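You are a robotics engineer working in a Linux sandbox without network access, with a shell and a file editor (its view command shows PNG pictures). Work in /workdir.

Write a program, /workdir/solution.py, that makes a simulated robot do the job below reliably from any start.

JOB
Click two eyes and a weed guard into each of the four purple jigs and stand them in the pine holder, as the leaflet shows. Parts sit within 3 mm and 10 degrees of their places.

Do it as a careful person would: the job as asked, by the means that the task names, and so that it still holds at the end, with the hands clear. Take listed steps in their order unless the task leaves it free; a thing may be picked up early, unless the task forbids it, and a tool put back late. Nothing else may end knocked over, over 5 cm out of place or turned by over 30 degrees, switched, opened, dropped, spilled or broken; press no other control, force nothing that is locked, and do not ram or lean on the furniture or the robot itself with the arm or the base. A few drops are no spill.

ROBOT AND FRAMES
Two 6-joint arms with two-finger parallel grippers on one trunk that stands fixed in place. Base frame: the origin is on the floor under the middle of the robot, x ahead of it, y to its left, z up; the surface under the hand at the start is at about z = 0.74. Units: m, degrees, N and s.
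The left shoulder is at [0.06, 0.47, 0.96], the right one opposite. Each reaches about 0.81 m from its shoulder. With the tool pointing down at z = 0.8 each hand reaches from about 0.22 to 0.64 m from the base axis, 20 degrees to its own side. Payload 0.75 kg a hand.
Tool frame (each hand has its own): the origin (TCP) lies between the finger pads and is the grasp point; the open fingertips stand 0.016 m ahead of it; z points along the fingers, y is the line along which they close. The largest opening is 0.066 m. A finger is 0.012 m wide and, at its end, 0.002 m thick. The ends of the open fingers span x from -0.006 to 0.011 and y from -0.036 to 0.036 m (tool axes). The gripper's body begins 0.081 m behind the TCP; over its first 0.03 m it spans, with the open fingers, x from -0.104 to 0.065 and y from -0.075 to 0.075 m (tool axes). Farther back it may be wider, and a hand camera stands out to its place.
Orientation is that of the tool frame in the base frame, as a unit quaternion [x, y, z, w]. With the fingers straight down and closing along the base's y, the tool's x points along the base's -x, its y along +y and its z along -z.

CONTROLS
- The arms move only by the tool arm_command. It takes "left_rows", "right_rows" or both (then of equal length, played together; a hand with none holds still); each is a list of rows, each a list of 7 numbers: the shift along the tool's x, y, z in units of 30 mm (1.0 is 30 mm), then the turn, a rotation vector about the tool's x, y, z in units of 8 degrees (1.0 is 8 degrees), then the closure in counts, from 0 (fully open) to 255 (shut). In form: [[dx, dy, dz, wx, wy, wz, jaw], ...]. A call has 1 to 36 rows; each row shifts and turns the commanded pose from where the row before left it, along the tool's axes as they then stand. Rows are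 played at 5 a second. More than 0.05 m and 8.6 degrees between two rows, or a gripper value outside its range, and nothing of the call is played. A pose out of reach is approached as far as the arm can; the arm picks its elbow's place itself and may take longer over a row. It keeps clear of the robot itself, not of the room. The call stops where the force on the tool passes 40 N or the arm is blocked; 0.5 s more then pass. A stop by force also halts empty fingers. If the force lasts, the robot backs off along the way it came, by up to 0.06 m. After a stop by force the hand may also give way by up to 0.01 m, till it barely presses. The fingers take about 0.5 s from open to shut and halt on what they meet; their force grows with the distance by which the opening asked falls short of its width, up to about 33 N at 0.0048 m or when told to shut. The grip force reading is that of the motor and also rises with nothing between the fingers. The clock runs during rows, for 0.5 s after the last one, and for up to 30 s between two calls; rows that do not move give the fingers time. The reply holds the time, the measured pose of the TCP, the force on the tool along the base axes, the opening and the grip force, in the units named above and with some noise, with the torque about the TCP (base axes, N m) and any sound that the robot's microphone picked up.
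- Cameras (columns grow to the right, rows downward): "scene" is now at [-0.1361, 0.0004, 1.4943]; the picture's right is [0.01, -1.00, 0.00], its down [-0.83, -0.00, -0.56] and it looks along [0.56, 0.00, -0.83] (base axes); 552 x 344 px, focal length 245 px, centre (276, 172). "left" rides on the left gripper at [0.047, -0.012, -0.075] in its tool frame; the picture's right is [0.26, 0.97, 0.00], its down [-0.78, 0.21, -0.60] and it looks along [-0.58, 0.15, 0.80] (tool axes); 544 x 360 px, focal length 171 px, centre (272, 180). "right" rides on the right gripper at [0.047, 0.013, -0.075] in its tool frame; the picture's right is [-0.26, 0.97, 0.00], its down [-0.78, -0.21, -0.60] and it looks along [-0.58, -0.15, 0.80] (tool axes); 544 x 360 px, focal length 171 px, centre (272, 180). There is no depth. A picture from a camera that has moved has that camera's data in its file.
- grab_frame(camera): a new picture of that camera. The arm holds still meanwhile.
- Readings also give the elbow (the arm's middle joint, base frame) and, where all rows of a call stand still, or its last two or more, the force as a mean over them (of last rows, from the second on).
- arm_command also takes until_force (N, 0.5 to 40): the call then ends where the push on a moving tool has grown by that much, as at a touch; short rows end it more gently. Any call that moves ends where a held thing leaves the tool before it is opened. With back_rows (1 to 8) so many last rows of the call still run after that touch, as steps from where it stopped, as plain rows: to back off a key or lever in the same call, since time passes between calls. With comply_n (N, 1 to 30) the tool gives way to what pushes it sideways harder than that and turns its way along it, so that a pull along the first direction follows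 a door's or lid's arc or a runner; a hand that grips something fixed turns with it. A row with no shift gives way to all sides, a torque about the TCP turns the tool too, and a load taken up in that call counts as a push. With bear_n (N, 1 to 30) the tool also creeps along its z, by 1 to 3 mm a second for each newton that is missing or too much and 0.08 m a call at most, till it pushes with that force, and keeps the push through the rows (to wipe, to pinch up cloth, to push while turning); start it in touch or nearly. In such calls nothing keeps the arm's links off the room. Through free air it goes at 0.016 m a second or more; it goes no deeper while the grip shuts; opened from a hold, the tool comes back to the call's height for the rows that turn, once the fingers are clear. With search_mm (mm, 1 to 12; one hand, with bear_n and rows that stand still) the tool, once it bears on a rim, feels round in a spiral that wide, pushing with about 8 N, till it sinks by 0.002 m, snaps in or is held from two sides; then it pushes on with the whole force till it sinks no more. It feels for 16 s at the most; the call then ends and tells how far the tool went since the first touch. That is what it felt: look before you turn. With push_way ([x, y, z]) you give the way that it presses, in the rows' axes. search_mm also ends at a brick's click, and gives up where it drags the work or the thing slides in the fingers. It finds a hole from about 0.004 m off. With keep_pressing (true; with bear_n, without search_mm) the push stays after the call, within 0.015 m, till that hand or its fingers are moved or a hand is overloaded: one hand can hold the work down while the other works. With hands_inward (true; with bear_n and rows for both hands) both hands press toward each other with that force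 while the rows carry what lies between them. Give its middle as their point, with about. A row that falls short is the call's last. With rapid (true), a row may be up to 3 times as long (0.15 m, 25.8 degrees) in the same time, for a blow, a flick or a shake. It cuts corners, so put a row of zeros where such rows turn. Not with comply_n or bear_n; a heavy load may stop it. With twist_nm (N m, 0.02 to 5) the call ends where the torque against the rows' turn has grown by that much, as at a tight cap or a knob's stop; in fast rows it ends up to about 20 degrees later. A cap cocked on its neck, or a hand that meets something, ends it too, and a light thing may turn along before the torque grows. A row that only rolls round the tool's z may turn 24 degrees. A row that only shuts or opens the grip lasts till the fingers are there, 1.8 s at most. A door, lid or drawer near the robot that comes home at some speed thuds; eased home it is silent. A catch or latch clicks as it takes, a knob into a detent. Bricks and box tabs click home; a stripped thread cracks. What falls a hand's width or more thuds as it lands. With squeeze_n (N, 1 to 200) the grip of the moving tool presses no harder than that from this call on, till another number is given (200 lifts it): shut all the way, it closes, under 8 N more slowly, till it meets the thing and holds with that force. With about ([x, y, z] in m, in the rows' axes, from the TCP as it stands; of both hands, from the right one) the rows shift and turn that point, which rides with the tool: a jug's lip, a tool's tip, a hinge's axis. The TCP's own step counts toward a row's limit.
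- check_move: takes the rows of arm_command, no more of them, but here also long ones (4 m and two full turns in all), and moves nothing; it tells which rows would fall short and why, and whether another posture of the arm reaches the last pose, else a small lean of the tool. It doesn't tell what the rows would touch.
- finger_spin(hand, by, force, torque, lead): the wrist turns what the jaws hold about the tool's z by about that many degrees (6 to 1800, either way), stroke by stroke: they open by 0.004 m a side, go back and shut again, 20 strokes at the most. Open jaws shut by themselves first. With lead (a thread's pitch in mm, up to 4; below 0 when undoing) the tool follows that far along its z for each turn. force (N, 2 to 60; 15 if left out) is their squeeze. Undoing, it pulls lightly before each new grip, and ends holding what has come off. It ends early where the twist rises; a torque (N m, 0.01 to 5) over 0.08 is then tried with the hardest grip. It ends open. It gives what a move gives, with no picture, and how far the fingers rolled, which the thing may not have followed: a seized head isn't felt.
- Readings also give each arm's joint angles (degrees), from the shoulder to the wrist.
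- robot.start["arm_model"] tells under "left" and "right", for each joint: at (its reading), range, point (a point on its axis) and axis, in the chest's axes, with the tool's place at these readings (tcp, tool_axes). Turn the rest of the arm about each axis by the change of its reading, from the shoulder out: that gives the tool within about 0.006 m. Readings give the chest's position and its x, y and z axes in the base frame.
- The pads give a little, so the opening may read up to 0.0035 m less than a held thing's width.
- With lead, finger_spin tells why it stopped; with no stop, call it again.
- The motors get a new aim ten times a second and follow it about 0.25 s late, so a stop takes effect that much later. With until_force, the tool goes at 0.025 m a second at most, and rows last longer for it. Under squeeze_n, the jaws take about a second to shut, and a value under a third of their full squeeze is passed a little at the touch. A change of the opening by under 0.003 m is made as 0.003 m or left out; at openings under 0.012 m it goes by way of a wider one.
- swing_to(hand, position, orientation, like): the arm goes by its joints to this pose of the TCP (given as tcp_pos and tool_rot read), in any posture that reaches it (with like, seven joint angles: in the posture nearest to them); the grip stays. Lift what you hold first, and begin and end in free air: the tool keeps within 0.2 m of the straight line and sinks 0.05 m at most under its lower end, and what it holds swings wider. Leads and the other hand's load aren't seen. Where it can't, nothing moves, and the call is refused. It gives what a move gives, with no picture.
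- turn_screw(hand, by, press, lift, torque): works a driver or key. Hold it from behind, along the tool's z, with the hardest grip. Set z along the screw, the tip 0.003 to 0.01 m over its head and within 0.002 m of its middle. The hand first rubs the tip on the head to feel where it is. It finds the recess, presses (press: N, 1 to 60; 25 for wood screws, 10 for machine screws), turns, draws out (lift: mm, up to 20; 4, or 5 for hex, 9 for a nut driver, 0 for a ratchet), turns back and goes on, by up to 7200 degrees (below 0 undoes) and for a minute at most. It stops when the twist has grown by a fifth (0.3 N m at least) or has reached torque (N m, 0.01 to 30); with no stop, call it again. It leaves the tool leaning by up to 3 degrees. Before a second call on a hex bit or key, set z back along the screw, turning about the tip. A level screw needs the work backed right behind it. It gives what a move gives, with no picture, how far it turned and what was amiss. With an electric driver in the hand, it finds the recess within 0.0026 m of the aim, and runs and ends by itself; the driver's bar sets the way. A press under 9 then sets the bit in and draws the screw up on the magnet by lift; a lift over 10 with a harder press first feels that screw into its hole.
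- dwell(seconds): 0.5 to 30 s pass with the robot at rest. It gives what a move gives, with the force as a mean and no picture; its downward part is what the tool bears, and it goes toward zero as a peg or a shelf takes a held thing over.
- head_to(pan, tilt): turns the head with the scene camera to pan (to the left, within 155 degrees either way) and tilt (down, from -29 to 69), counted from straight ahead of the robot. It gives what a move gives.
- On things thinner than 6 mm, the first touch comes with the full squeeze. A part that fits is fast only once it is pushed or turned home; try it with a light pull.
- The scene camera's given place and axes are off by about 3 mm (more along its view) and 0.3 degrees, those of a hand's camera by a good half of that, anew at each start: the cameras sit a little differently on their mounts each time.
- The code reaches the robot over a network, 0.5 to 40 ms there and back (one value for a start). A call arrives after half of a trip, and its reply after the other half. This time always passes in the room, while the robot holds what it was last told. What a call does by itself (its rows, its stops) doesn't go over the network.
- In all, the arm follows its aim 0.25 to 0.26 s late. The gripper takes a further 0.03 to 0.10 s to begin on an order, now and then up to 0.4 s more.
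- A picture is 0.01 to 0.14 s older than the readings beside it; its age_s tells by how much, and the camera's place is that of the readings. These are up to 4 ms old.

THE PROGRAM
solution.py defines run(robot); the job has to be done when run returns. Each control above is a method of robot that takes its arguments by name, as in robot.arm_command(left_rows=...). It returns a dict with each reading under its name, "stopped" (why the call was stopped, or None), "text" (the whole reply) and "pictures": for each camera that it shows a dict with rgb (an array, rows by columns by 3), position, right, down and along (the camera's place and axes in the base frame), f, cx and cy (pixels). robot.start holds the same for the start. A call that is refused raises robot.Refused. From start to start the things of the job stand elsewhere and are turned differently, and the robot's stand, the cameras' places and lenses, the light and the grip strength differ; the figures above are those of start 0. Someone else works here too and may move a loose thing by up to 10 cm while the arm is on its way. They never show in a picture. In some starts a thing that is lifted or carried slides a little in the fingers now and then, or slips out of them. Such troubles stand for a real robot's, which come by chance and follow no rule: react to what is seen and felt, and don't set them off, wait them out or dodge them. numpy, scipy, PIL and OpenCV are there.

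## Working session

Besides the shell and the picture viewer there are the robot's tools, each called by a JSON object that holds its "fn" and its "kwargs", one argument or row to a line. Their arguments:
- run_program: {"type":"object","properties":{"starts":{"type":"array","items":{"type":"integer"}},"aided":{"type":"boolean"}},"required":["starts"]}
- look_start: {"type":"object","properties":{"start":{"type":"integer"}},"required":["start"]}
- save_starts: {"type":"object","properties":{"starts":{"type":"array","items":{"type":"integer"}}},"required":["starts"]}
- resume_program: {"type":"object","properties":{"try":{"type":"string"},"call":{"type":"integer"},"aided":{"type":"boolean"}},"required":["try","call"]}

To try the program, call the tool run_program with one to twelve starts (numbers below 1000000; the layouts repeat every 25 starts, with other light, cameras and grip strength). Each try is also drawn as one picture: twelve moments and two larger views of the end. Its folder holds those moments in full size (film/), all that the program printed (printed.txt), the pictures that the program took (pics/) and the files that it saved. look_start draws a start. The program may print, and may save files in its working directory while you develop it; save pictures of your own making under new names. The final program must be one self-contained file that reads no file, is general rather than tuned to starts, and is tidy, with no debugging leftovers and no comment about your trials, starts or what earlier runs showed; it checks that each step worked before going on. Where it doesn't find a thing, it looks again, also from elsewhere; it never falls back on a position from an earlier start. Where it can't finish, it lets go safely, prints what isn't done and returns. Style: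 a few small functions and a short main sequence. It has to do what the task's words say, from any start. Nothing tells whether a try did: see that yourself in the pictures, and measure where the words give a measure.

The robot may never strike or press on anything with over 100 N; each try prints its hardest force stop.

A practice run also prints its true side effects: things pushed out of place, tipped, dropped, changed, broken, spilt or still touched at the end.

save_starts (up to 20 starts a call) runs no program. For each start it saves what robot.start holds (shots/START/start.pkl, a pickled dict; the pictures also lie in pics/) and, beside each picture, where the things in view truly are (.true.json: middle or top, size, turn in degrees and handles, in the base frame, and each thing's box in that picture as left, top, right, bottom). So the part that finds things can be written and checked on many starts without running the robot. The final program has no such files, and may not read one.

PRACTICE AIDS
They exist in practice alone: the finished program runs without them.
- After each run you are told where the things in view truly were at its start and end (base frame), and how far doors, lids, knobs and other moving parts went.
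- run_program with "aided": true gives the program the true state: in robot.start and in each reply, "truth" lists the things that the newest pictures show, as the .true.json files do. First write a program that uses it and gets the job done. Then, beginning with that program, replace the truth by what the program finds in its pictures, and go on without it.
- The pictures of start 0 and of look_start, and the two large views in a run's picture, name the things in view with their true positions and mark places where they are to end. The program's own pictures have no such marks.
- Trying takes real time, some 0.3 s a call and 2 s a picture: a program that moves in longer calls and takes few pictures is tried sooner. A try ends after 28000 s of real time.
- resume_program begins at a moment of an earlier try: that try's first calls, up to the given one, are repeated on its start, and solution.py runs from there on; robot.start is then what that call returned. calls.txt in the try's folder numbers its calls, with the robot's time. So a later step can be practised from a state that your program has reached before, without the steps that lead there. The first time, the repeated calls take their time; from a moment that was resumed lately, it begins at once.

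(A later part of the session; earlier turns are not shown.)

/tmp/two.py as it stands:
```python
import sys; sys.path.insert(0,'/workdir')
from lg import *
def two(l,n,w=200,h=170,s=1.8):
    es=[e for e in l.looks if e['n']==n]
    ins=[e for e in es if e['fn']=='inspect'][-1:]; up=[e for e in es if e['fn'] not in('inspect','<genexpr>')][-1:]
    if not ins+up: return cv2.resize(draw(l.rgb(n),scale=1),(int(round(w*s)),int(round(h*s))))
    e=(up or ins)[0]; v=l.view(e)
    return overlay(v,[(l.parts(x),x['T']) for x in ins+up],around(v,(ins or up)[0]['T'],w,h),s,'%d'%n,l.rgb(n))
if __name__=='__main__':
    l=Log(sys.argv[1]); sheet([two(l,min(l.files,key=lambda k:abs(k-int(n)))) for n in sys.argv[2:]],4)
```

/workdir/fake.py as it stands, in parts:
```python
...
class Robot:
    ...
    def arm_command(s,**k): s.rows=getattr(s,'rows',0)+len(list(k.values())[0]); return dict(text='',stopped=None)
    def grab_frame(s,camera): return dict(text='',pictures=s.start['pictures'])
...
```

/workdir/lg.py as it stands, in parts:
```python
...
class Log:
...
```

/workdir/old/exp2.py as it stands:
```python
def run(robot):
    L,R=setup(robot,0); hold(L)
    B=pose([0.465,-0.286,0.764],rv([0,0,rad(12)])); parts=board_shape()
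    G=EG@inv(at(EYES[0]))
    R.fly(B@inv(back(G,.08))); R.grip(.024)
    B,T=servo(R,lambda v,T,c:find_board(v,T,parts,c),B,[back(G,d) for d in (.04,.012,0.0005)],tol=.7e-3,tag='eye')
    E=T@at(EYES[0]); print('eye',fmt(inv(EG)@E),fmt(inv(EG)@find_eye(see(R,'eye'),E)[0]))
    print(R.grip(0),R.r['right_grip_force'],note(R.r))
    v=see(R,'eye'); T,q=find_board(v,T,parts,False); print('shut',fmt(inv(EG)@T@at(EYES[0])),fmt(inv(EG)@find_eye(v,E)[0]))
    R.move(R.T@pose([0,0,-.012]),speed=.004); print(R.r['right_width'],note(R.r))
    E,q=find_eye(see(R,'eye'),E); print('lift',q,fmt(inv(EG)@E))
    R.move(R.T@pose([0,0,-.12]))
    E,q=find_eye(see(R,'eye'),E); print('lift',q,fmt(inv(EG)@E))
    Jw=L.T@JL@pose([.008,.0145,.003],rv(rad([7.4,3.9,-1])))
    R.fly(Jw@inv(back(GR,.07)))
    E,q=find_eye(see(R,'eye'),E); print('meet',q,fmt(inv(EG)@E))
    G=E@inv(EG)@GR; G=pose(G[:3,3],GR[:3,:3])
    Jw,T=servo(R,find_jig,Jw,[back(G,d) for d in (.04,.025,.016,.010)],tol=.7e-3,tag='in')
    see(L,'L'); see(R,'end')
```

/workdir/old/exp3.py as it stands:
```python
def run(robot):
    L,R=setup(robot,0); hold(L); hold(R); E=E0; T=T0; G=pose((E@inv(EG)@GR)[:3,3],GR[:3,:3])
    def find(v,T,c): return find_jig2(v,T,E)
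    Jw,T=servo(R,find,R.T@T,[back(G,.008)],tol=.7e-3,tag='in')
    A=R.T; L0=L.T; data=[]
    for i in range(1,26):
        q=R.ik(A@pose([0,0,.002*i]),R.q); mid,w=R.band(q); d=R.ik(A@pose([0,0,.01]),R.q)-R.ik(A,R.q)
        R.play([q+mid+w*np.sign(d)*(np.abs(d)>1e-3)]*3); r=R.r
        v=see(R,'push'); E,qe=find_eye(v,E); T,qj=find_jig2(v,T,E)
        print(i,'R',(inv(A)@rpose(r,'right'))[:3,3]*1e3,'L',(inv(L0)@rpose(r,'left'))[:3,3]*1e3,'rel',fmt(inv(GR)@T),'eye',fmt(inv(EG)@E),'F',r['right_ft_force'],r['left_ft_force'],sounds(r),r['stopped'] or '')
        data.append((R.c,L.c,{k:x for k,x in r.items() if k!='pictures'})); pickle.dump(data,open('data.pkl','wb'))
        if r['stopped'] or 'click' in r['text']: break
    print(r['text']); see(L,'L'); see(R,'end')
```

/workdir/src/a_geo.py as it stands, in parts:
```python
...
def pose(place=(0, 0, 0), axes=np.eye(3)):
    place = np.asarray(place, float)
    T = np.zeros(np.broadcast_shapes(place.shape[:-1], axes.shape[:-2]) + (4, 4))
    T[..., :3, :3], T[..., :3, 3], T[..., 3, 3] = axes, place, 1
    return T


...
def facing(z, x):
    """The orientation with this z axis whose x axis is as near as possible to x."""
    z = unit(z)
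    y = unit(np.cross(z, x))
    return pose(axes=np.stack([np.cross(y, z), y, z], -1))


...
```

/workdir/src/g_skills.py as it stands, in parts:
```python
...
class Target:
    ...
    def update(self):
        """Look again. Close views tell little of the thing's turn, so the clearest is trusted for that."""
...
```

View /workdir/pics/a.png

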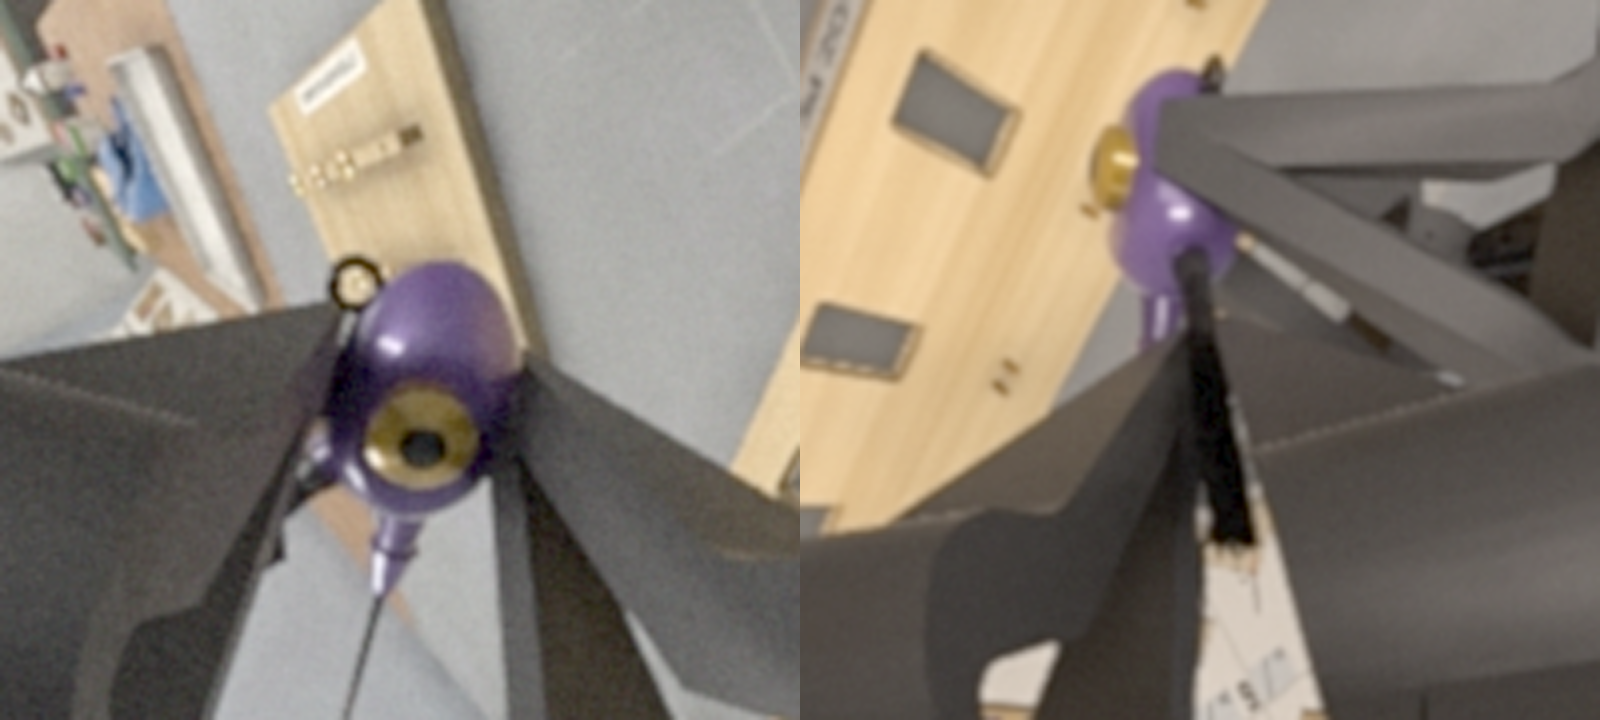

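```bash
cd /workdir && cat > solution.py <<'E'
import numpy as np
def run(robot):
    c,s=np.cos(np.radians(30)),np.sin(np.radians(30))
    for k in range(10):
        r=robot.arm_command(right_rows=[[2*c/30,0,-2*s/30,0,0,0,255]]+[[0,0,0,0,0,0,255]]*2)
        heard=[x for x in r["text"].splitlines() if x.startswith("heard")]
        g=robot.grab_frame(camera="right")
        tr=[(t["name"][:9],t["centre"],t["tilt"],t["yaw"]) for t in g["truth"] if t["centre"][2]>0.8 and t["name"][:2] in("lo","mu")]
        print(k,heard,np.round(np.subtract(r["right_tcp_pos"],r["left_tcp_pos"])*1000,1),r["right_ft_force"],tr)
        if heard: break
E
cat > /tmp/lat.py <<'E'
import sys; sys.path.insert(0,'/workdir')
from lg import *
def M(R,h): return pose(R[h+'_tcp_pos'],Rotation.from_quat(R[h+'_tool_rot']).as_matrix())
def strokes(d,what='guard'):
    L=Log(d); R={}; out=[]; cur=None; inhand=None; lastlook=None
    for e in L.log:
        if e['kind']=='call':
            R.update(e['r'])
            if e['control']=='grab_frame': 
                if cur: out.append(cur); cur=None
                R0=dict(R)
        elif e['kind']=='track' and e['fn']=='update': jigT=e['T']
        elif e['kind']=='note' and e['text'].startswith('push') and e['tag'].startswith('fit') and what in e['tag']:
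            w=e['text'].split()
            if cur is None: cur=dict(n=e['n'],d=d[-12:],rel0=inv(M(R0,'left'))@M(R0,'right'),jig=jigT,rows=[],tag=e['tag'])
            seat=cur['jig']@SEATS[e['tag'].split(',')[1]]   # in the right tool at the start
            now=inv(cur['rel0'])@inv(M(R,'left'))@M(R,'right')  # tool now, in tool at start (left-fixed)
            fr=pose(seat[:3,3])@facing(seat[:3,2],X)
            gp=(inv(fr)@now@pose(GRIP_POINT))[:3,3]-(inv(fr)@pose(GRIP_POINT))[:3,3]
            tw=np.degrees(gap(pose(),inv(fr)@now@fr)[3:])
            cur['rows'].append((float(w[1]),float(w[2]),float(w[3]),'snap' in e['text'],*(gp[:2]*1e3),*tw[:2]))
            cur['lean']=np.degrees(np.arctan2(-seat[0,2],-seat[2,2]))
    return [c for c in out if len(c['rows'])>2 or c['rows'][-1][3]]
if __name__=='__main__':
    for d in sorted(glob.glob('/workdir/runs/%s'%sys.argv[1])):
        for c in strokes(d,sys.argv[2]):
            r=np.array(c['rows'],float)
            print(c['d'],c['n'],'lean %.0f'%c['lean'],'OK ' if r[-1,3] else 'NO ','d%.0f l%.1f f%.0f'%tuple(r[-1,:3]),'first',r[1,4:6].round(1),'last',r[-1,4:].round(1))
E
python /tmp/lat.py '036_*' guard
```

```text
036_start213 220 lean 30 OK  d18 l-0.9 f10 first [-0.3  0.8] last [-0.1  0.7 -0.1  0.5]
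036_start213 647 lean 29 OK  d18 l-0.0 f15 first [ 1.2 -1.2] last [ 1.2 -0.9  0.1  0.6]
036_start213 970 lean 29 OK  d30 l-0.6 f11 first [-0.6 -0.5] last [-1.   0.2  0.   0.5]
036_start213 1339 lean 30 OK  d38 l-1.8 f14 first [-1.4  0.9] last [-1.6  1.  -0.   0.1]
036_start218 216 lean 29 OK  d30 l-1.3 f14 first [-0.1 -0.5] last [ 0.2 -0.2 -0.   0.2]
036_start218 526 lean 26 OK  d33 l-1.6 f16 first [-1.4  0.1] last [-0.6  0.1  0.3  0.7]
036_start218 915 lean 30 OK  d46 l-1.6 f16 first [0.6 0.1] last [0.7 0.  0.5 0.3]
036_start218 1236 lean 29 OK  d22 l-0.6 f10 first [ 0.2 -0. ] last [ 0.5 -0.4  0.1  0.7]
036_start220 168 lean 29 OK  d22 l-0.6 f9 first [0.2 0.5] last [0.7 0.6 0.7 0.8]
036_start220 442 lean 30 OK  d30 l-0.9 f16 first [-0.1  0.2] last [0.1 0.4 0.4 0.4]
036_start220 700 lean 30 OK  d39 l-0.1 f16 first [ 0.8 -0.4] last [ 0.2 -0.3  0.4  0.4]
036_start220 990 lean 29 OK  d34 l-0.7 f14 first [0.4 0.3] last [0.  0.3 0.9 0.8]
036_start222 235 lean 30 NO  d78 l-2.2 f29 first [-0.7 -0.4] last [-0.9  0.4 -0.2  0.5]
036_start222 284 lean 29 NO  d77 l-2.1 f26 first [-0.4  0.5] last [-0.9  1.3  0.   1.2]
036_start222 329 lean 34 OK  d26 l-1.4 f11 first [-0.  -0.5] last [ 0.6 -0.2  0.3  0.6]
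036_start222 864 lean 30 OK  d26 l-1.1 f13 first [0. 2.] last [0.5 1.9 0.1 0.6]
036_start222 1191 lean 28 NO  d78 l-2.6 f25 first [ 0.9 -0.9] last [ 0.8 -0.1 -0.3  0.1]
036_start222 1265 lean 28 NO  d79 l-2.7 f26 first [-0.3  0.4] last [-0.6  0.4  0.4  1. ]
036_start222 1356 lean 29 NO  d79 l-2.5 f29 first [ 0.1 -0. ] last [0.1 0.9 0.3 1. ]
036_start222 1381 lean 29 NO  d78 l-2.7 f26 first [-0.7 -0.8] last [-1.  -0.5  0.5  0.6]
036_start222 1684 lean 28 OK  d22 l-0.6 f9 first [-0.4  0.9] last [0.2 0.5 0.4 0.8]
036_start222 2115 lean 29 OK  d18 l-0.7 f11 first [0.8 0.1] last [ 1.6 -0.4  0.5  0.3]
036_start223 209 lean 28 OK  d33 l-1.0 f16 first [1.1 0. ] last [ 1.5  0.4 -0.1  0.5]
036_start223 647 lean 30 OK  d46 l-1.4 f15 first [-0.4 -0.1] last [-0.1  0.4 -0.1  0.5]
036_start223 978 lean 30 OK  d19 l-1.2 f10 first [1.1 0.5] last [1.1 0.5 0.3 0.2]
036_start224 255 lean 28 OK  d49 l-1.7 f21 first [ 0.6 -0.8] last [ 1.3 -1.4  0.2  0.6]
036_start224 642 lean 29 OK  d46 l-1.6 f18 first [-1.6 -1.6] last [-1.3 -2.1  0.   0.2]
036_start224 949 lean 30 OK  d30 l-1.1 f15 first [ 0.3 -0.4] last [ 0.5 -1.   0.6  0.8]
036_start224 1246 lean 29 OK  d34 l-1.7 f14 first [-0.7 -1.1] last [-0.4 -1.1  0.7  1. ]
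036_start226 184 lean 30 OK  d33 l-0.3 f13 first [0.2 1.2] last [0.3 1.2 0.4 0.4]
036_start226 512 lean 29 OK  d29 l-0.8 f14 first [-0.6  0.7] last [-0.6  0.9  0.6  0.5]
036_start226 803 lean 28 OK  d30 l-1.3 f11 first [0.3 0.2] last [0.1 0.4 0.6 0.4]
036_start226 1062 lean 29 OK  d26 l-0.6 f9 first [-1.4  1.7] last [-1.3  2.   0.1  0.6]
036_start228 216 lean 29 OK  d29 l-0.5 f15 first [ 0.2 -0.2] last [ 0.2 -0.5  0.1  0.7]
036_start228 525 lean 30 OK  d30 l-0.5 f14 first [-0.5  0.2] last [-0.9 -0.2 -0.1  1.1]
036_start228 928 lean 29 OK  d13 l-0.4 f11 first [-0.6 -0.3] last [-0.6 -0.3 -0.2  0.5]
036_start228 1411 lean 29 OK  d17 l-0.6 f11 first [0.7 0.2] last [0.5 0.2 0.6 0.3]
036_start231 213 lean 29 OK  d22 l-0.2 f11 first [-0.2 -0.7] last [ 0.2 -0.8  0.9  1. ]
036_start231 485 lean 29 OK  d18 l-1.0 f9 first [-0.4 -0.7] last [ 0.3 -0.7  0.   0.7]
036_start231 865 lean 29 OK  d25 l-0.5 f12 first [ 0.1 -1.3] last [ 0.2 -1.3  0.3  0.7]
036_start231 1114 lean 28 OK  d21 l-0.9 f13 first [-0.3 -0.2] last [ 0.3 -0.3  0.2  0.7]
036_start235 217 lean 30 OK  d18 l0.1 f16 first [-1.1 -0.6] last [-0.3 -0.6  0.3  0.8]
036_start235 517 lean 29 OK  d42 l-0.9 f16 first [ 0.1 -0.9] last [ 0.2 -1.6  0.7  0.5]
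036_start235 865 lean 30 OK  d37 l-0.9 f14 first [-0.6 -1.6] last [ 0.3 -2.   0.7  1.2]
036_start235 1234 lean 29 OK  d22 l-1.6 f16 first [-0.4  0. ] last [ 0.1 -0.2  0.4  0.5]
036_start239 246 lean 29 OK  d34 l-0.4 f12 first [0.5 0.9] last [0.4 0.8 0.2 0.7]
036_start239 555 lean 29 OK  d17 l-0.9 f9 first [-0.3  0.8] last [-0.2  1.2  0.   0.8]
036_start239 893 lean 29 OK  d43 l-0.6 f17 first [-0.4  0. ] last [-0.1 -0.1 -0.1  0.8]
036_start239 1177 lean 28 OK  d14 l-0.8 f9 first [-0.2  1.4] last [-0.2  1.4 -0.2  0.7]
036_start244 236 lean 27 OK  d22 l-1.4 f10 first [ 0. -0.] last [ 0.5 -0.3 -0.2  0.6]
036_start244 589 lean 30 OK  d22 l-1.6 f11 first [0.3 0.7] last [ 0.4  0.4 -0.3  0.5]
036_start244 849 lean 31 OK  d26 l-3.9 f11 first [-1.   1.1] last [-1.  -0.4  0.2  0.3]
036_start244 1192 lean 31 OK  d21 l-2.6 f12 first [-1.6 -0.2] last [-0.8  0.3  0.   0.6]
```

{"fn": "resume_program", "kwargs": {
  "try": "036_start222",
  "call": 246,
  "aided": true
}}

```text
start 222: the program ran to its end; ended at 338 s after 20 calls; force stops 0; side effects: wj jig1 is still touched; wj guard1 is still touched; picture: runs/038_start222/film.png
truly, at the start (base frame, m): pine jig holder middle [0.531, 0.029, 0.756], turned -18.0 degrees; musky jig middle [0.501, 0.269, 0.764], turned -77.0 degrees; musky jig middle [0.545, 0.272, 0.764], turned -82.0 degrees; musky jig middle [0.593, 0.286, 0.764], turned -75.0 degrees; musky jig middle [0.636, 0.29, 0.764], turned -80.0 degrees; stem eye middle [0.478, -0.21, 0.763], turned -78.0 degrees; stem eye middle [0.486, -0.249, 0.763], turned -78.0 degrees; stem eye middle [0.494, -0.288, 0.763], turned -78.0 degrees; stem eye middle [0.502, -0.327, 0.763], turned -78.0 degrees; jig board middle [0.561, 0.281,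 0.747], turned -79.0 degrees; eye and guard board middle [0.554, -0.255, 0.752], turned -78.0 degrees
truly, at the end (base frame, m): pine jig holder middle [0.531, 0.029, 0.756], turned -18.0 degrees; musky jig middle [0.48, -0.027, 0.877], turned -14.0 degrees; musky jig middle [0.545, 0.272, 0.764], turned -82.0 degrees; musky jig middle [0.593, 0.286, 0.764], turned -75.0 degrees; stem eye middle [0.453, -0.009, 0.861], turned -118.0 degrees; stem eye middle [0.453, -0.025, 0.852], turned 26.0 degrees; long weed guard middle [0.471, -0.033, 0.886], turned -21.0 degrees; stem eye middle [0.486, -0.25, 0.763], turned -78.0 degrees; eye and guard board middle [0.554, -0.256, 0.752], turned -78.0 degrees; jig board middle [0.561, 0.281, 0.747], turned -79.0 degrees; jig leaflet middle [0.839, 0.132, 0.873], turned -86.0 degrees
0 [] [ 11.3 -25.3  23.9] [12.1, -2.9, 14.4] [('musky jig', [0.494, -0.018, 0.883], 40, -12.0), ('long weed', [0.484, -0.024, 0.892], 38, -21.0)]
1 [] [ 11.6 -25.2  23.7] [15.0, -0.8, 14.9] [('musky jig', [0.492, -0.019, 0.881], 40, -12.0), ('long weed', [0.483, -0.025, 0.89], 38, -21.0)]
2 [] [ 11.7 -25.5  23.7] [16.2, -0.2, 14.1] [('musky jig', [0.49, -0.02, 0.88], 40, -12.0), ('long weed', [0.481, -0.026, 0.889], 38, -21.0)]
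3 [] [ 11.4 -25.4  23.7] [16.1, 1.5, 13.0] [('musky jig', [0.489, -0.021, 0.879], 40, -13.0), ('long weed', [0.479, -0.027, 0.888], 38, -21.0)]
4 [] [ 11.1 -25.8  23.5] [16.2, 1.6, 12.9] [('musky jig', [0.487, -0.022, 0.879], 40, -13.0), ('long weed', [0.478, -0.028, 0.888], 38, -21.0)]
5 [] [ 11.4 -25.5  23.5] [15.6, 1.5, 12.8] [('musky jig', [0.486, -0.023, 0.878], 40, -13.0), ('long weed', [0.477, -0.029, 0.887], 38, -21.0)]
6 [] [ 11.2 -25.7  23.4] [17.2, 3.1, 12.4] [('musky jig', [0.484, -0.024, 0.878], 40, -13.0), ('long weed', [0.475, -0.03, 0.887], 38, -21.0)]
7 [] [ 10.9 -25.7  23.5] [18.7, 2.8, 11.0] [('musky jig', [0.482, -0.025, 0.878], 40, -13.0), ('long weed', [0.473, -0.031, 0.887], 39, -21.0)]
8 [] [ 11.  -25.7  23.4] [18.2, 3.7, 10.5] [('musky jig', [0.481, -0.026, 0.877], 40, -13.0), ('long weed', [0.472, -0.032, 0.886], 39, -21.0)]
9 [] [ 11.2 -25.8  23.6] [18.2, 3.9, 11.2] [('musky jig', [0.48, -0.027, 0.877], 40, -14.0), ('long weed', [0.471, -0.033, 0.886], 39, -21.0)]
```

```bash
cd /workdir && cat > solution.py <<'E'
import numpy as np
from scipy.spatial.transform import Rotation as R
def run(robot):
    rel=lambda r: R.from_quat(r["left_tool_rot"]).inv()*R.from_quat(r["right_tool_rot"])
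    r0=rel(robot.start)
    for k,w in enumerate([2,2,2,2,2,2,-12,-2,-2,-2,-2]):
        n=1 if abs(w)<8 else 2
        r=robot.arm_command(right_rows=[[0,0,0,0,w/8/n,0,255]]*n+[[0,0,0,0,0,0,255]]*2,about=[0.0127,0,0.0296])
        heard=[x for x in r["text"].splitlines() if x.startswith("heard")]
        g=robot.grab_frame(camera="right")
        tr=[(t["name"][:2],t["centre"],t["tilt"],t["yaw"]) for t in g["truth"] if t["centre"][2]>0.8 and t["name"][:2] in("lo","mu")]
        print(w,heard,np.degrees((r0.inv()*rel(r)).as_rotvec()).round(1),r["right_ft_force"],tr)
        if heard: break
E
```

```text
(no output)
```

{"fn": "resume_program", "kwargs": {
  "try": "036_start222",
  "call": 246,
  "aided": true
}}

```text
start 222: the program ran to its end; ended at 340 s after 22 calls; force stops 0; side effects: wj jig1 is still touched; wj guard1 is still touched; picture: runs/039_start222/film.png
truly, at the start (base frame, m): pine jig holder middle [0.531, 0.029, 0.756], turned -18.0 degrees; musky jig middle [0.501, 0.269, 0.764], turned -77.0 degrees; musky jig middle [0.545, 0.272, 0.764], turned -82.0 degrees; musky jig middle [0.593, 0.286, 0.764], turned -75.0 degrees; musky jig middle [0.636, 0.29, 0.764], turned -80.0 degrees; stem eye middle [0.478, -0.21, 0.763], turned -78.0 degrees; stem eye middle [0.486, -0.249, 0.763], turned -78.0 degrees; stem eye middle [0.494, -0.288, 0.763], turned -78.0 degrees; stem eye middle [0.502, -0.327, 0.763], turned -78.0 degrees; jig board middle [0.561, 0.281, 0.747], turned -79.0 degrees; eye and guard board middle [0.554, -0.255, 0.752], turned -78.0 degrees
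truly, at the end (base frame, m): pine jig holder middle [0.531, 0.029, 0.756], turned -18.0 degrees; musky jig middle [0.492, -0.016, 0.877], turned -10.0 degrees; musky jig middle [0.545, 0.272, 0.764], turned -82.0 degrees; musky jig middle [0.593, 0.286, 0.764], turned -75.0 degrees; stem eye middle [0.465, 0.001, 0.86], turned -116.0 degrees; stem eye middle [0.466, -0.015, 0.852], turned 29.0 degrees; long weed guard middle [0.482, -0.023, 0.886], turned -18.0 degrees; stem eye middle [0.486, -0.25, 0.763], turned -78.0 degrees; eye and guard board middle [0.554, -0.256, 0.752], turned -78.0 degrees; jig board middle [0.561, 0.281, 0.747], turned -79.0 degrees; jig leaflet middle [0.839, 0.132, 0.873], turned -86.0 degrees
2 [] [-0.2  1.7  0.4] [-0.5, -11.1, 13.5] [('mu', [0.494, -0.018, 0.884], 40, -12.0), ('lo', [0.485, -0.024, 0.893], 38, -21.0)]
2 [] [-0.2  3.9  0.1] [-7.1, -15.6, 12.1] [('mu', [0.493, -0.018, 0.883], 40, -12.0), ('lo', [0.485, -0.023, 0.892], 39, -21.0)]
2 [] [0.3 5.7 0.1] [-7.5, -16.2, 11.5] [('mu', [0.493, -0.018, 0.882], 39, -11.0), ('lo', [0.485, -0.023, 0.891], 39, -21.0)]
2 [] [ 0.4  7.7 -0.4] [-8.7, -16.7, 12.1] [('mu', [0.493, -0.017, 0.882], 39, -10.0), ('lo', [0.485, -0.022, 0.891], 38, -20.0)]
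2 [] [ 0.4  9.5 -0.4] [-8.4, -17.4, 11.7] [('mu', [0.492, -0.017, 0.881], 39, -10.0), ('lo', [0.485, -0.022, 0.891], 38, -20.0)]
2 [] [ 0.5 11.4 -0.4] [-9.4, -16.2, 11.7] [('mu', [0.493, -0.017, 0.881], 38, -10.0), ('lo', [0.485, -0.022, 0.89], 38, -20.0)]
-12 [] [0.3 0.3 0.3] [13.6, -1.0, 14.3] [('mu', [0.493, -0.016, 0.879], 39, -10.0), ('lo', [0.484, -0.023, 0.888], 39, -18.0)]
-2 [] [ 0.5 -1.9  0.2] [13.2, -0.8, 13.1] [('mu', [0.493, -0.016, 0.878], 39, -10.0), ('lo', [0.483, -0.023, 0.887], 39, -18.0)]
-2 [] [ 0.2 -3.6  0.2] [12.2, -1.3, 13.0] [('mu', [0.493, -0.016, 0.878], 39, -10.0), ('lo', [0.483, -0.023, 0.887], 39, -18.0)]
-2 [] [ 0.7 -5.8  0.2] [11.2, -2.4, 11.4] [('mu', [0.493, -0.016, 0.877], 39, -10.0), ('lo', [0.482, -0.023, 0.886], 38, -18.0)]
-2 ['heard: snap'] [ 0.2 -7.6  0.1] [12.1, -2.2, 11.0] [('mu', [0.492, -0.016, 0.877], 39, -10.0), ('lo', [0.482, -0.023, 0.886], 38, -18.0)]
```

```bash
cd /workdir && sed -i 's/\[2,2,2,2,2,2,-12,-2,-2,-2,-2\]/[-2,-2,-2,-2,-2,-2,-2,-2]/' solution.py
```

```text
(no output)
```

{"fn": "resume_program", "kwargs": {
  "try": "036_start222",
  "call": 252,
  "aided": true
}}

```text
start 222: the program ran to its end; ended at 340 s after 8 calls; force stops 0; side effects: wj jig1 is still touched; wj guard1 is still touched; wj jig1 does not stay where it was left; wj guard1 does not stay where it was left; picture: runs/040_start222/film.png
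truly, at the start (base frame, m): pine jig holder middle [0.531, 0.029, 0.756], turned -18.0 degrees; musky jig middle [0.501, 0.269, 0.764], turned -77.0 degrees; musky jig middle [0.545, 0.272, 0.764], turned -82.0 degrees; musky jig middle [0.593, 0.286, 0.764], turned -75.0 degrees; musky jig middle [0.636, 0.29, 0.764], turned -80.0 degrees; stem eye middle [0.478, -0.21, 0.763], turned -78.0 degrees; stem eye middle [0.486, -0.249, 0.763], turned -78.0 degrees; stem eye middle [0.494, -0.288, 0.763], turned -78.0 degrees; stem eye middle [0.502, -0.327, 0.763], turned -78.0 degrees; jig board middle [0.561, 0.281, 0.747], turned -79.0 degrees; eye and guard board middle [0.554, -0.255, 0.752], turned -78.0 degrees
truly, at the end (base frame, m): pine jig holder middle [0.531, 0.029, 0.756], turned -18.0 degrees; musky jig middle [0.495, -0.011, 0.87], turned -11.0 degrees; musky jig middle [0.545, 0.272, 0.764], turned -82.0 degrees; musky jig middle [0.593, 0.286, 0.764], turned -75.0 degrees; stem eye middle [0.468, 0.006, 0.854], turned -114.0 degrees; stem eye middle [0.469, -0.01, 0.846], turned 30.0 degrees; long weed guard middle [0.486, -0.018, 0.879], turned -19.0 degrees; stem eye middle [0.486, -0.25, 0.763], turned -78.0 degrees; eye and guard board middle [0.554, -0.256, 0.752], turned -78.0 degrees; jig board middle [0.561, 0.281, 0.747], turned -79.0 degrees; jig leaflet middle [0.839, 0.132, 0.873], turned -86.0 degrees
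-2 [] [-0.1 -1.9 -0. ] [14.7, -6.8, 17.6] [('mu', [0.496, -0.012, 0.872], 40, -11.0), ('lo', [0.487, -0.018, 0.881], 40, -20.0)]
-2 [] [-0.  -3.9  0.1] [14.9, -6.0, 17.3] [('mu', [0.495, -0.012, 0.872], 40, -11.0), ('lo', [0.487, -0.018, 0.88], 40, -20.0)]
-2 [] [ 0.2 -5.9 -0.2] [14.4, -6.8, 16.6] [('mu', [0.495, -0.012, 0.871], 40, -11.0), ('lo', [0.486, -0.018, 0.88], 39, -19.0)]
-2 ['heard: snap'] [ 0.1 -8.1 -0.1] [14.2, -7.2, 16.5] [('mu', [0.495, -0.011, 0.87], 40, -11.0), ('lo', [0.486, -0.018, 0.879], 39, -19.0)]
```

```bash
cd /workdir && python /tmp/lat.py '03[45]_*' guard | grep -v ' OK ' ; python /tmp/lat.py '03[456]_*' eye > /tmp/eyes.txt; wc -l /tmp/eyes.txt; grep -v ' OK ' /tmp/eyes.txt; awk '{print $6}' /tmp/eyes.txt | tr -d d | sort -n | tail -12 | tr '\n' ' '; python /tmp/lat.py '03[45]_*' guard | awk '{print $6}' | tr -d d | sort -n | tail -12 | tr '\n' ' '; python sm.py 036_start223 | sed -n '/^10[0-9][0-9] /,/^14[0-9][0-9] /p' | cut -c1-420
```

```text
035_start203 333 lean 2 NO  d77 l-11.1 f21 first [-1.5 -1.7] last [-2.  -0.7 -0.1  0.2]
035_start203 886 lean 53 NO  d78 l-8.2 f24 first [-1.2  0.2] last [-5.4 -1.1  0.3  0.6]
035_start209 641 lean 18 NO  d77 l-4.8 f24 first [-0.  -0.3] last [-4.4 -0.4  0.5  0.8]
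035_start209 1105 lean 18 NO  d79 l-8.8 f25 first [ 0.4 -0. ] last [-4.   0.3 -0.1  0.5]
035_start214 1121 lean 6 NO  d77 l-7.6 f26 first [-0.8  1.5] last [-2.9 -0.8  0.6 -0.4]
193 /tmp/eyes.txt
036_start228 1232 lean 2 NO  d74 l-5.7 f37 first [-1.   0.7] last [ 2.  -0.5 -0.8  1.4]
036_start235 454 lean 2 NO  d58 l-2.3 f36 first [-0.3  0. ] last [-1.4  0.3 -0.3  0.7]
42 42 42 42 43 43 46 46 46 49 58 74 38 39 41 41 41 42 42 77 77 77 78 79 1009 stand:right al6 sc0.94 in0.84  down [-1.1 -1.6  0. ]
1033 check_berth: al0 sc0.73 in9.00  view 0.89 0.88 [9, 0, 9] view 0.73 0.90 [6, 1, 7] stands [-1.4 -1.   0.1 -1.7 -0.9  0.2]
1039 fetch_jig: al7 sc0.83 in0.83  
1068 fetch_part:right,eye al10 sc0.77 in0.83  
1103 fit:right,left eye al4 sc0.81 in0.72 d34 l-2.1 f20* 1127:['heard: pop'] fitted 0.86 0.04 heard: snapheard: pop EXC Trouble('the left eye has come out again') 1132:['heard: thud']
1135 fetch_stray:right,eye al0 sc0.28 in9.00  speck 0.84 0.17 [469.  36. 768.] EXC Trouble('there is no room for the fingers')
1142 fetch_stray:right,eye al0 sc0.20 in9.00  speck 0.80 0.16 [468.  36. 768.] EXC Trouble('there is no room for the fingers')
1149 take_over:right al3 sc0.87 in0.80  
1170 fetch_stray:left,eye al8 sc0.00 in0.81  speck 0.86 0.27 [465.  33. 768.] grip [51. 24.] [-27.   8.] 3 speck 0.77 0.12 [464.  25. 768.] ground 4.89 there [-4.5  3.8  1.9] ground 0.08 there [ 0.5  1.8 -0.2] slant [-27.   7.] 0.75 0.75
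1214 put_away:left al0 sc9.00 in9.00  
1214 lay_down:left al0 sc9.00 in9.00  lay [ 388. -106.  747.] [-52.  66.  54.] 0.00
1226 take_over:left al8 sc0.83 in0.77  
1262 fetch_stray:right,eye al4 sc0.22 in0.72  speck 0.83 0.24 [ 397. -109.  744.] grip [52. 20.] [-32.   1.] 3 speck 0.81 0.16 [ 400. -105.  744.] ground 2.70 there [-1.5  0.1  0.5] slant [-32.   1.] 0.81 0.77
1288 put_away:right al7 sc0.10 in0.56  EXC Trouble('a thing is not where it was expected')
1317 fit:right,left eye al0 sc9.00 in9.00  1318:['heard: thud', 'stopped in row 8 (left hand): the held thing left the tool; the commanded pose is now th EXC Trouble('the left arm was stopped: stopped in row 8 (left hand): the held thing left t LOST left jig
1322 fetch_jig: al5 sc0.88 in0.85  
1344 fit:right,right eye al44 sc0.78 in0.56 d14 l4.5 f15|d14 l4.3 f16|d14 l3.9 f14|d14 l4.6 f14|d14 l4.2 f15|d15 l4.3 f16|d14 l9.1 f17|d15 l9.8 f18|d14 l5.0 f15|d14 l8.8 f18|d15 l5.0 f16|d13 l4.0 f15|d14 l9.0 f18|d15 l9.8 f19|d14 l5.0 f16|d14 l4.9 f16 EXC Trouble('the right eye does not click in') 1519:['heard: thud, thud, thud', 'stopped in row 14 (right hand): the held thing left the tool; the commanded  LOST right
1524 take_over:right al10 sc0.57 in0.72  
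1563 fetch_stray:left,eye al0 sc0.00 in9.00  EXC Trouble('the loose eye is not in sight')
1570 take_over:left al3 sc0.86 in0.67  
1590 fetch_stray:right,eye al0 sc0.00 in9.00  EXC Trouble('the loose eye is not in sight')
1597 fetch_stray:right,eye al0 sc0.00 in9.00  EXC Trouble('the loose eye is not in sight')
1604 fetch_stray:right,eye al0 sc0.00 in9.00  EXC Trouble('the loose eye is not in sight')
1611 fetch_stray:right,eye al0 sc0.00 in9.00  EXC Trouble('the loose eye is not in sight')
1618 fetch_stray:right,eye al0 sc0.00 in9.00  EXC Trouble('the loose eye is not in sight')
1625 fetch_stray:right,eye al0 sc0.00 in9.00  EXC Trouble('the loose eye is not in sight')
1632 fetch_stray:right,eye al0 sc0.00 in9.00  EXC Trouble('the loose eye is not in sight')
1639 fetch_stray:right,eye al0 sc0.00 in9.00  EXC Trouble('the loose eye is not in sight')
1646 fetch_stray:right,eye al0 sc0.00 in9.00  EXC Trouble('the loose eye is not in sight')
1653 fetch_stray:right,eye al0 sc0.00 in9.00  EXC Trouble('the loose eye is not in sight')
1660 fetch_stray:right,eye al0 sc0.00 in9.00  EXC Trouble('the loose eye is not in sight')
1667 fetch_stray:right,eye al0 sc0.00 in9.00  EXC Trouble('the loose eye is not in sight')
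1674 fetch_stray:right,eye al0 sc0.00 in9.00  EXC Trouble('the loose eye is not in sight')
1681 fetch_stray:right,eye al0 sc0.00 in9.00  EXC Trouble('the loose eye is not in sight')
1688 fetch_part:right,eye al4 sc0.77 in0.83  
1705 fit:right,left eye al5 sc0.77 in0.76 d34 l-2.7 f20* fitted 0.82 0.05 heard: snap
1733 take_over:right al5 sc0.78 in0.81  
1756 take_over:left al7 sc0.83 in0.79  
1788 lay_down:left al0 sc9.00 in9.00  1789:['stopped in row 8 (left hand): the force on the tool passed its limit at 40 N (the readings are from aft EXC Trouble('the left arm was stopped: stopped in row 8 (left hand): the force on the tool
1793 lay_down:left al0 sc9.00 in9.00  lay [444. 606. 756.] [   8. -100.   -1.] 0.00 1796:['stopped in row 16 (left hand): the force on the tool passed its limit at 40 N (the readings are from af EXC Trouble('the left arm was stopped: stopped in row 16 (left hand): the force on the too
1801 lay_down:left al0 sc9.00 in9.00  lay [460. 594. 756.] [  -2. -100.   -1.] 0.00
```

```bash
cd /workdir && python - <<'E'
from lg import *
for run,a,b in(('036_start223',1116,1133),('036_start222',84,100)):
    L=Log(run)
    for e in L.log:
        if a<=e['n']<=b:
            if e['kind']=='note': print('   ',e['text'][:80])
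            elif e['kind']=='call' and 'left_tcp_pos' in e['r']:
                r=e['r']; print(e['n'],np.round(np.subtract(r['right_tcp_pos'],r['left_tcp_pos'])*1e3,1),r['right_width'],r['right_ft_force'],r['left_ft_force'],e['extra'])
E
python sm.py 036_start222 | head -8 | cut -c1-250
python /tmp/two.py 036_start223 1286 1294 1300 1304 1308 1313 1316 1350 1360 1400 1440 1510
```

```text
1116 [-18.1 -53.9 -14.6] 0.0114 [2.5, 1.3, -1.0] [2.0, -2.9, -1.9] []
1117 [-20.5 -52.3 -15.1] 0.0114 [-5.7, -2.6, -0.8] [1.9, -1.4, -2.7] []
    align [ 0.1 -0.6 -0.4] [-1.6 -0.5 -0.1] 0
1119 [-20.  -45.8 -16.3] 0.0114 [-8.8, -5.6, 3.3] [2.0, -2.1, -2.5] []
    push 7.59 2.02 10.94 
1120 [-20.4 -42.6 -16.6] 0.0114 [-8.0, -8.3, 3.5] [2.2, 0.4, -2.9] []
    push 13.59 -1.20 12.05 
1121 [-20.2 -42.8 -16.3] 0.0114 [-9.2, -10.4, 3.1] [2.6, 2.3, -2.6] []
    push 17.59 -0.97 14.23 
1122 [-19.8 -42.4 -16.6] 0.0114 [-7.7, -12.3, 3.9] [1.5, 4.9, -3.2] []
    push 21.59 -1.39 15.03 
1123 [-19.6 -42.4 -16.5] 0.0114 [-8.1, -12.8, 4.1] [1.1, 6.7, -3.0] []
    push 25.59 -1.37 15.69 
1124 [-19.5 -42.2 -16.5] 0.0114 [-8.9, -15.7, 4.6] [2.0, 8.1, -3.4] []
    push 29.59 -1.58 18.62 
1125 [-19.1 -41.6 -16.3] 0.0114 [-8.1, -17.4, 4.4] [1.7, 9.6, -3.2] ['heard: snap']
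    push 33.59 -2.14 19.69 heard: snap
1126 [-19.2 -41.7 -16.2] 0.0114 [-4.9, -5.2, -0.1] [2.9, 5.2, -3.5] []
1127 [-19.5 -43.7 -15.9] 0.0114 [-1.1, -2.2, 0.0] [-2.9, 1.2, -0.2] ['heard: pop']
1128 [-19.6 -43.4 -16.1] 0.0174 [-1.5, -1.2, -0.4] [-3.7, 1.5, -0.6] []
1129 [-19.3 -64.4 -15.8] 0.0174 [-0.2, -0.1, -1.6] [-2.1, 0.6, 0.4] []
1130 [-18.6 -89.3 -12.8] 0.0174 [0.6, 0.6, -0.2] [-2.5, 0.9, -0.4] []
    fitted 0.86 0.04 heard: snapheard: pop
    EXC Trouble('the left eye has come out again')
    way 22 -0.04 0.97
1132 [ -66.9 -559.4   15.7] 0.0174 [1.1, 0.9, -0.8] [-9.2, -1.3, -4.8] ['heard: thud']
1133 [   9.1 -936.7    2.5] 0.0174 [-1.5, -0.4, -1.2] [-5.7, -0.8, -2.8] []
84 [ 19.1 -15.2   6.6] 0.0224 [1.6, 1.5, -0.4] [-0.9, -0.3, -1.9] []
85 [ 20.9 -16.3   3.4] 0.0224 [1.6, 1.1, -0.8] [-0.4, 0.1, -1.3] []
    align [ 0.4 -2.2  0.6] [0.8 1.9 0.6] 0
87 [ 20.7 -17.    6.2] 0.0224 [-8.4, -6.9, -2.8] [-0.5, 0.4, -2.3] []
88 [ 21.  -15.9   5.8] 0.0224 [-1.3, -0.9, -1.4] [-0.2, -0.1, -2.5] []
    align [-0.7  0.2 -0.8] [ 0.  -0.4 -0.5] 0
90 [ 21.  -16.5   3.4] 0.0224 [-6.2, -3.9, -2.1] [-0.5, 0.0, -1.1] []
91 [ 22.3 -14.4   6.9] 0.0224 [-0.2, 0.3, -1.3] [0.1, 1.0, -1.6] []
    align [-2.3  2.4 -0.3] [-0.3 -0.3 -1. ] 1
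93 [ 21.6 -15.7   3.6] 0.0224 [5.2, 4.4, -0.3] [0.2, -0.1, -2.6] []
94 [ 20.  -16.1   4. ] 0.0224 [-7.7, -5.7, -2.4] [0.2, -0.7, -1.9] []
    align [ 0.7 -1.2  0.1] [-1.7 -0.4 -1.1] 1
96 [ 20.  -14.6   1.7] 0.0224 [-4.3, -2.8, -2.1] [0.4, 0.5, -1.5] []
97 [ 21.4 -15.8   4.1] 0.0224 [8.0, 5.1, -0.8] [-0.1, -0.8, -1.4] []
    align [-0.4 -1.   0.1] [-1.8 -0.6 -1. ] 1
99 [ 21.5 -15.5   4.5] 0.0072 [7.1, 4.7, 0.5] [0.5, -0.5, -1.6] []
    width 7.20
100 [ 20.3 -15.4   3.9] 0.0072 [5.6, 3.9, 0.6] [3.5, -1.5, -0.5] []
036_start222
2 fetch_jig: al6 sc0.83 in0.84  
27 fetch_part:right,eye al4 sc0.57 in0.74  
43 fit:right,left eye al4 sc0.74 in0.73 d26 l-3.1 f20* 64:['heard: pop'] fitted 0.74 0.07 heard: snapheard: popheard: snap
68 take_over:right al9 sc0.71 in0.73  
103 take_over:left al9 sc0.74 in0.77  
138 fetch_part:right,eye al5 sc0.57 in0.67  
157 fit:right,right eye al5 sc0.63 in0.71 d30 l-3.4 f19* fitted 0.73 0.07 heard: snap
```

View /workdir/pics/a.png

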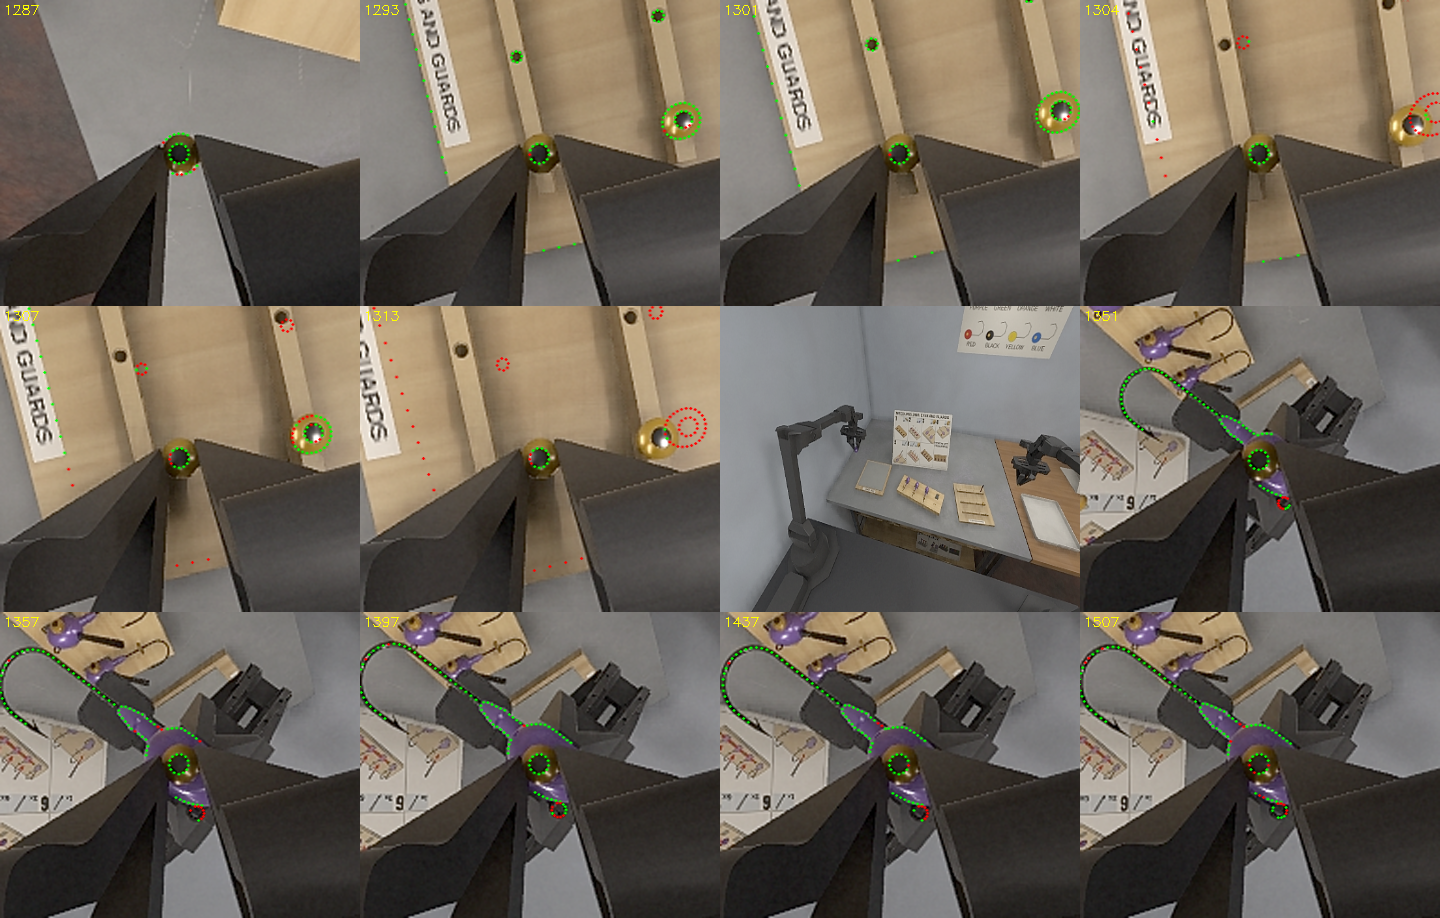

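```bash
cd /workdir && python - <<'E'
from lg import *
tot=0
for d in sorted(glob.glob('runs/0[23]*_start*')):
    if not os.path.exists(d+'/log.pkl'): continue
    try: L=Log('/workdir/'+d)
    except Exception as e: continue
    last=None
    for n,e in L.calls.items():
        h=' '.join(x for x in e['extra'] if x.startswith('heard'))
        if 'pop' in h: 
            print(d[5:],n,e['tag'],'calls after snap',None if last is None else n-last,h,[ (np.round(L.calls[k]['r']['right_ft_force']).tolist(),np.round(L.calls[k]['r']['left_ft_force']).tolist()) for k in range(last or n,n+1) if 'right_ft_force' in L.calls[k]['r']][:3], [L.calls[k]['extra'] for k in range(n+1,n+4)])
        if 'snap' in h: last=n; tot+=1
print(tot)
E
```

```text
028_start47 1775 fit:right,guard calls after snap 476 heard: pop [([-11.0, -20.0, 3.0], [2.0, 10.0, -3.0]), ([14.0, 8.0, -5.0], [0.0, 1.0, -2.0]), ([-2.0, 0.0, -0.0], [0.0, 1.0, -2.0])] [['heard: thud', 'stops so far: 1, the hardest at 40 N'], ['taken'], ['taken']]
028_start55 63 fit:right,left eye calls after snap 1 heard: pop [([-15.0, -20.0, 1.0], [4.0, 8.0, -1.0]), ([12.0, 8.0, -7.0], [4.0, -1.0, -2.0])] [['heard: thud'], [], []]
028_start55 280 fit:right,right eye calls after snap 13 heard: pop [([3.0, 8.0, -1.0], [-1.0, -6.0, -1.0]), ([2.0, 8.0, -0.0], [-2.0, -6.0, -1.0]), ([1.0, 7.0, -1.0], [-2.0, -5.0, -1.0])] [[], ['taken'], []]
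028_start55 1286 fit:right,left eye calls after snap 1 heard: pop [([-15.0, -18.0, 2.0], [0.0, 9.0, -3.0]), ([18.0, 9.0, -3.0], [-1.0, 1.0, -2.0])] [[], [], []]
028_start57 663 fit:right,left eye calls after snap 1 heard: pop [([-12.0, -25.0, 1.0], [2.0, 15.0, -2.0]), ([13.0, 8.0, -5.0], [0.0, 1.0, -2.0])] [['heard: snap'], [], []]
028_start60 663 fit:right,guard calls after snap 61 heard: pop [([-12.0, -16.0, 1.0], [1.0, 7.0, -1.0]), ([14.0, 8.0, -4.0], [-0.0, 1.0, -2.0]), ([7.0, 4.0, -4.0], [1.0, 0.0, -1.0])] [[], [], []]
028_start71 681 fit:right,left eye calls after snap 1 heard: pop [([-12.0, -19.0, 2.0], [2.0, 9.0, -2.0]), ([16.0, 9.0, -6.0], [-0.0, 0.0, -2.0])] [[], [], []]
028_start71 1016 fit:right,left eye calls after snap 1 heard: pop [([-13.0, -21.0, 2.0], [2.0, 12.0, -2.0]), ([14.0, 8.0, -4.0], [-0.0, 2.0, -1.0])] [['heard: thud'], [], []]
028_start72 452 fit:right,left eye calls after snap 1 heard: pop [([-12.0, -20.0, 2.0], [2.0, 8.0, -2.0]), ([13.0, 10.0, -5.0], [1.0, -0.0, -3.0])] [[], [], []]
028_start72 1056 fit:right,left eye calls after snap 1 heard: pop [([-9.0, -11.0, 3.0], [2.0, 5.0, -3.0]), ([13.0, 7.0, -4.0], [0.0, 1.0, -2.0])] [['heard: thud'], [], []]
030_start71 167 fit:right,right eye calls after snap 2 heard: pop [([-14.0, -18.0, 1.0], [2.0, 7.0, -1.0]), ([2.0, -1.0, -1.0], [2.0, 4.0, -2.0]), ([1.0, 0.0, -2.0], [-2.0, 1.0, -3.0])] [['heard: snap'], [], []]
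030_start71 1161 fit:right,right eye calls after snap 1 heard: pop [([-11.0, -13.0, 3.0], [0.0, 5.0, -3.0]), ([10.0, 5.0, -1.0], [2.0, 2.0, -3.0])] [[], ['heard: thud'], []]
036_start222 64 fit:right,left eye calls after snap 2 heard: pop [([-12.0, -15.0, 4.0], [1.0, 8.0, -3.0]), ([2.0, -1.0, -2.0], [2.0, 5.0, -2.0]), ([2.0, 1.0, -2.0], [1.0, -1.0, -2.0])] [['heard: snap'], [], []]
036_start223 1127 fit:right,left eye calls after snap 2 heard: pop [([-8.0, -17.0, 4.0], [2.0, 10.0, -3.0]), ([-5.0, -5.0, -0.0], [3.0, 5.0, -4.0]), ([-1.0, -2.0, 0.0], [-3.0, 1.0, -0.0])] [[], [], []]
650
```

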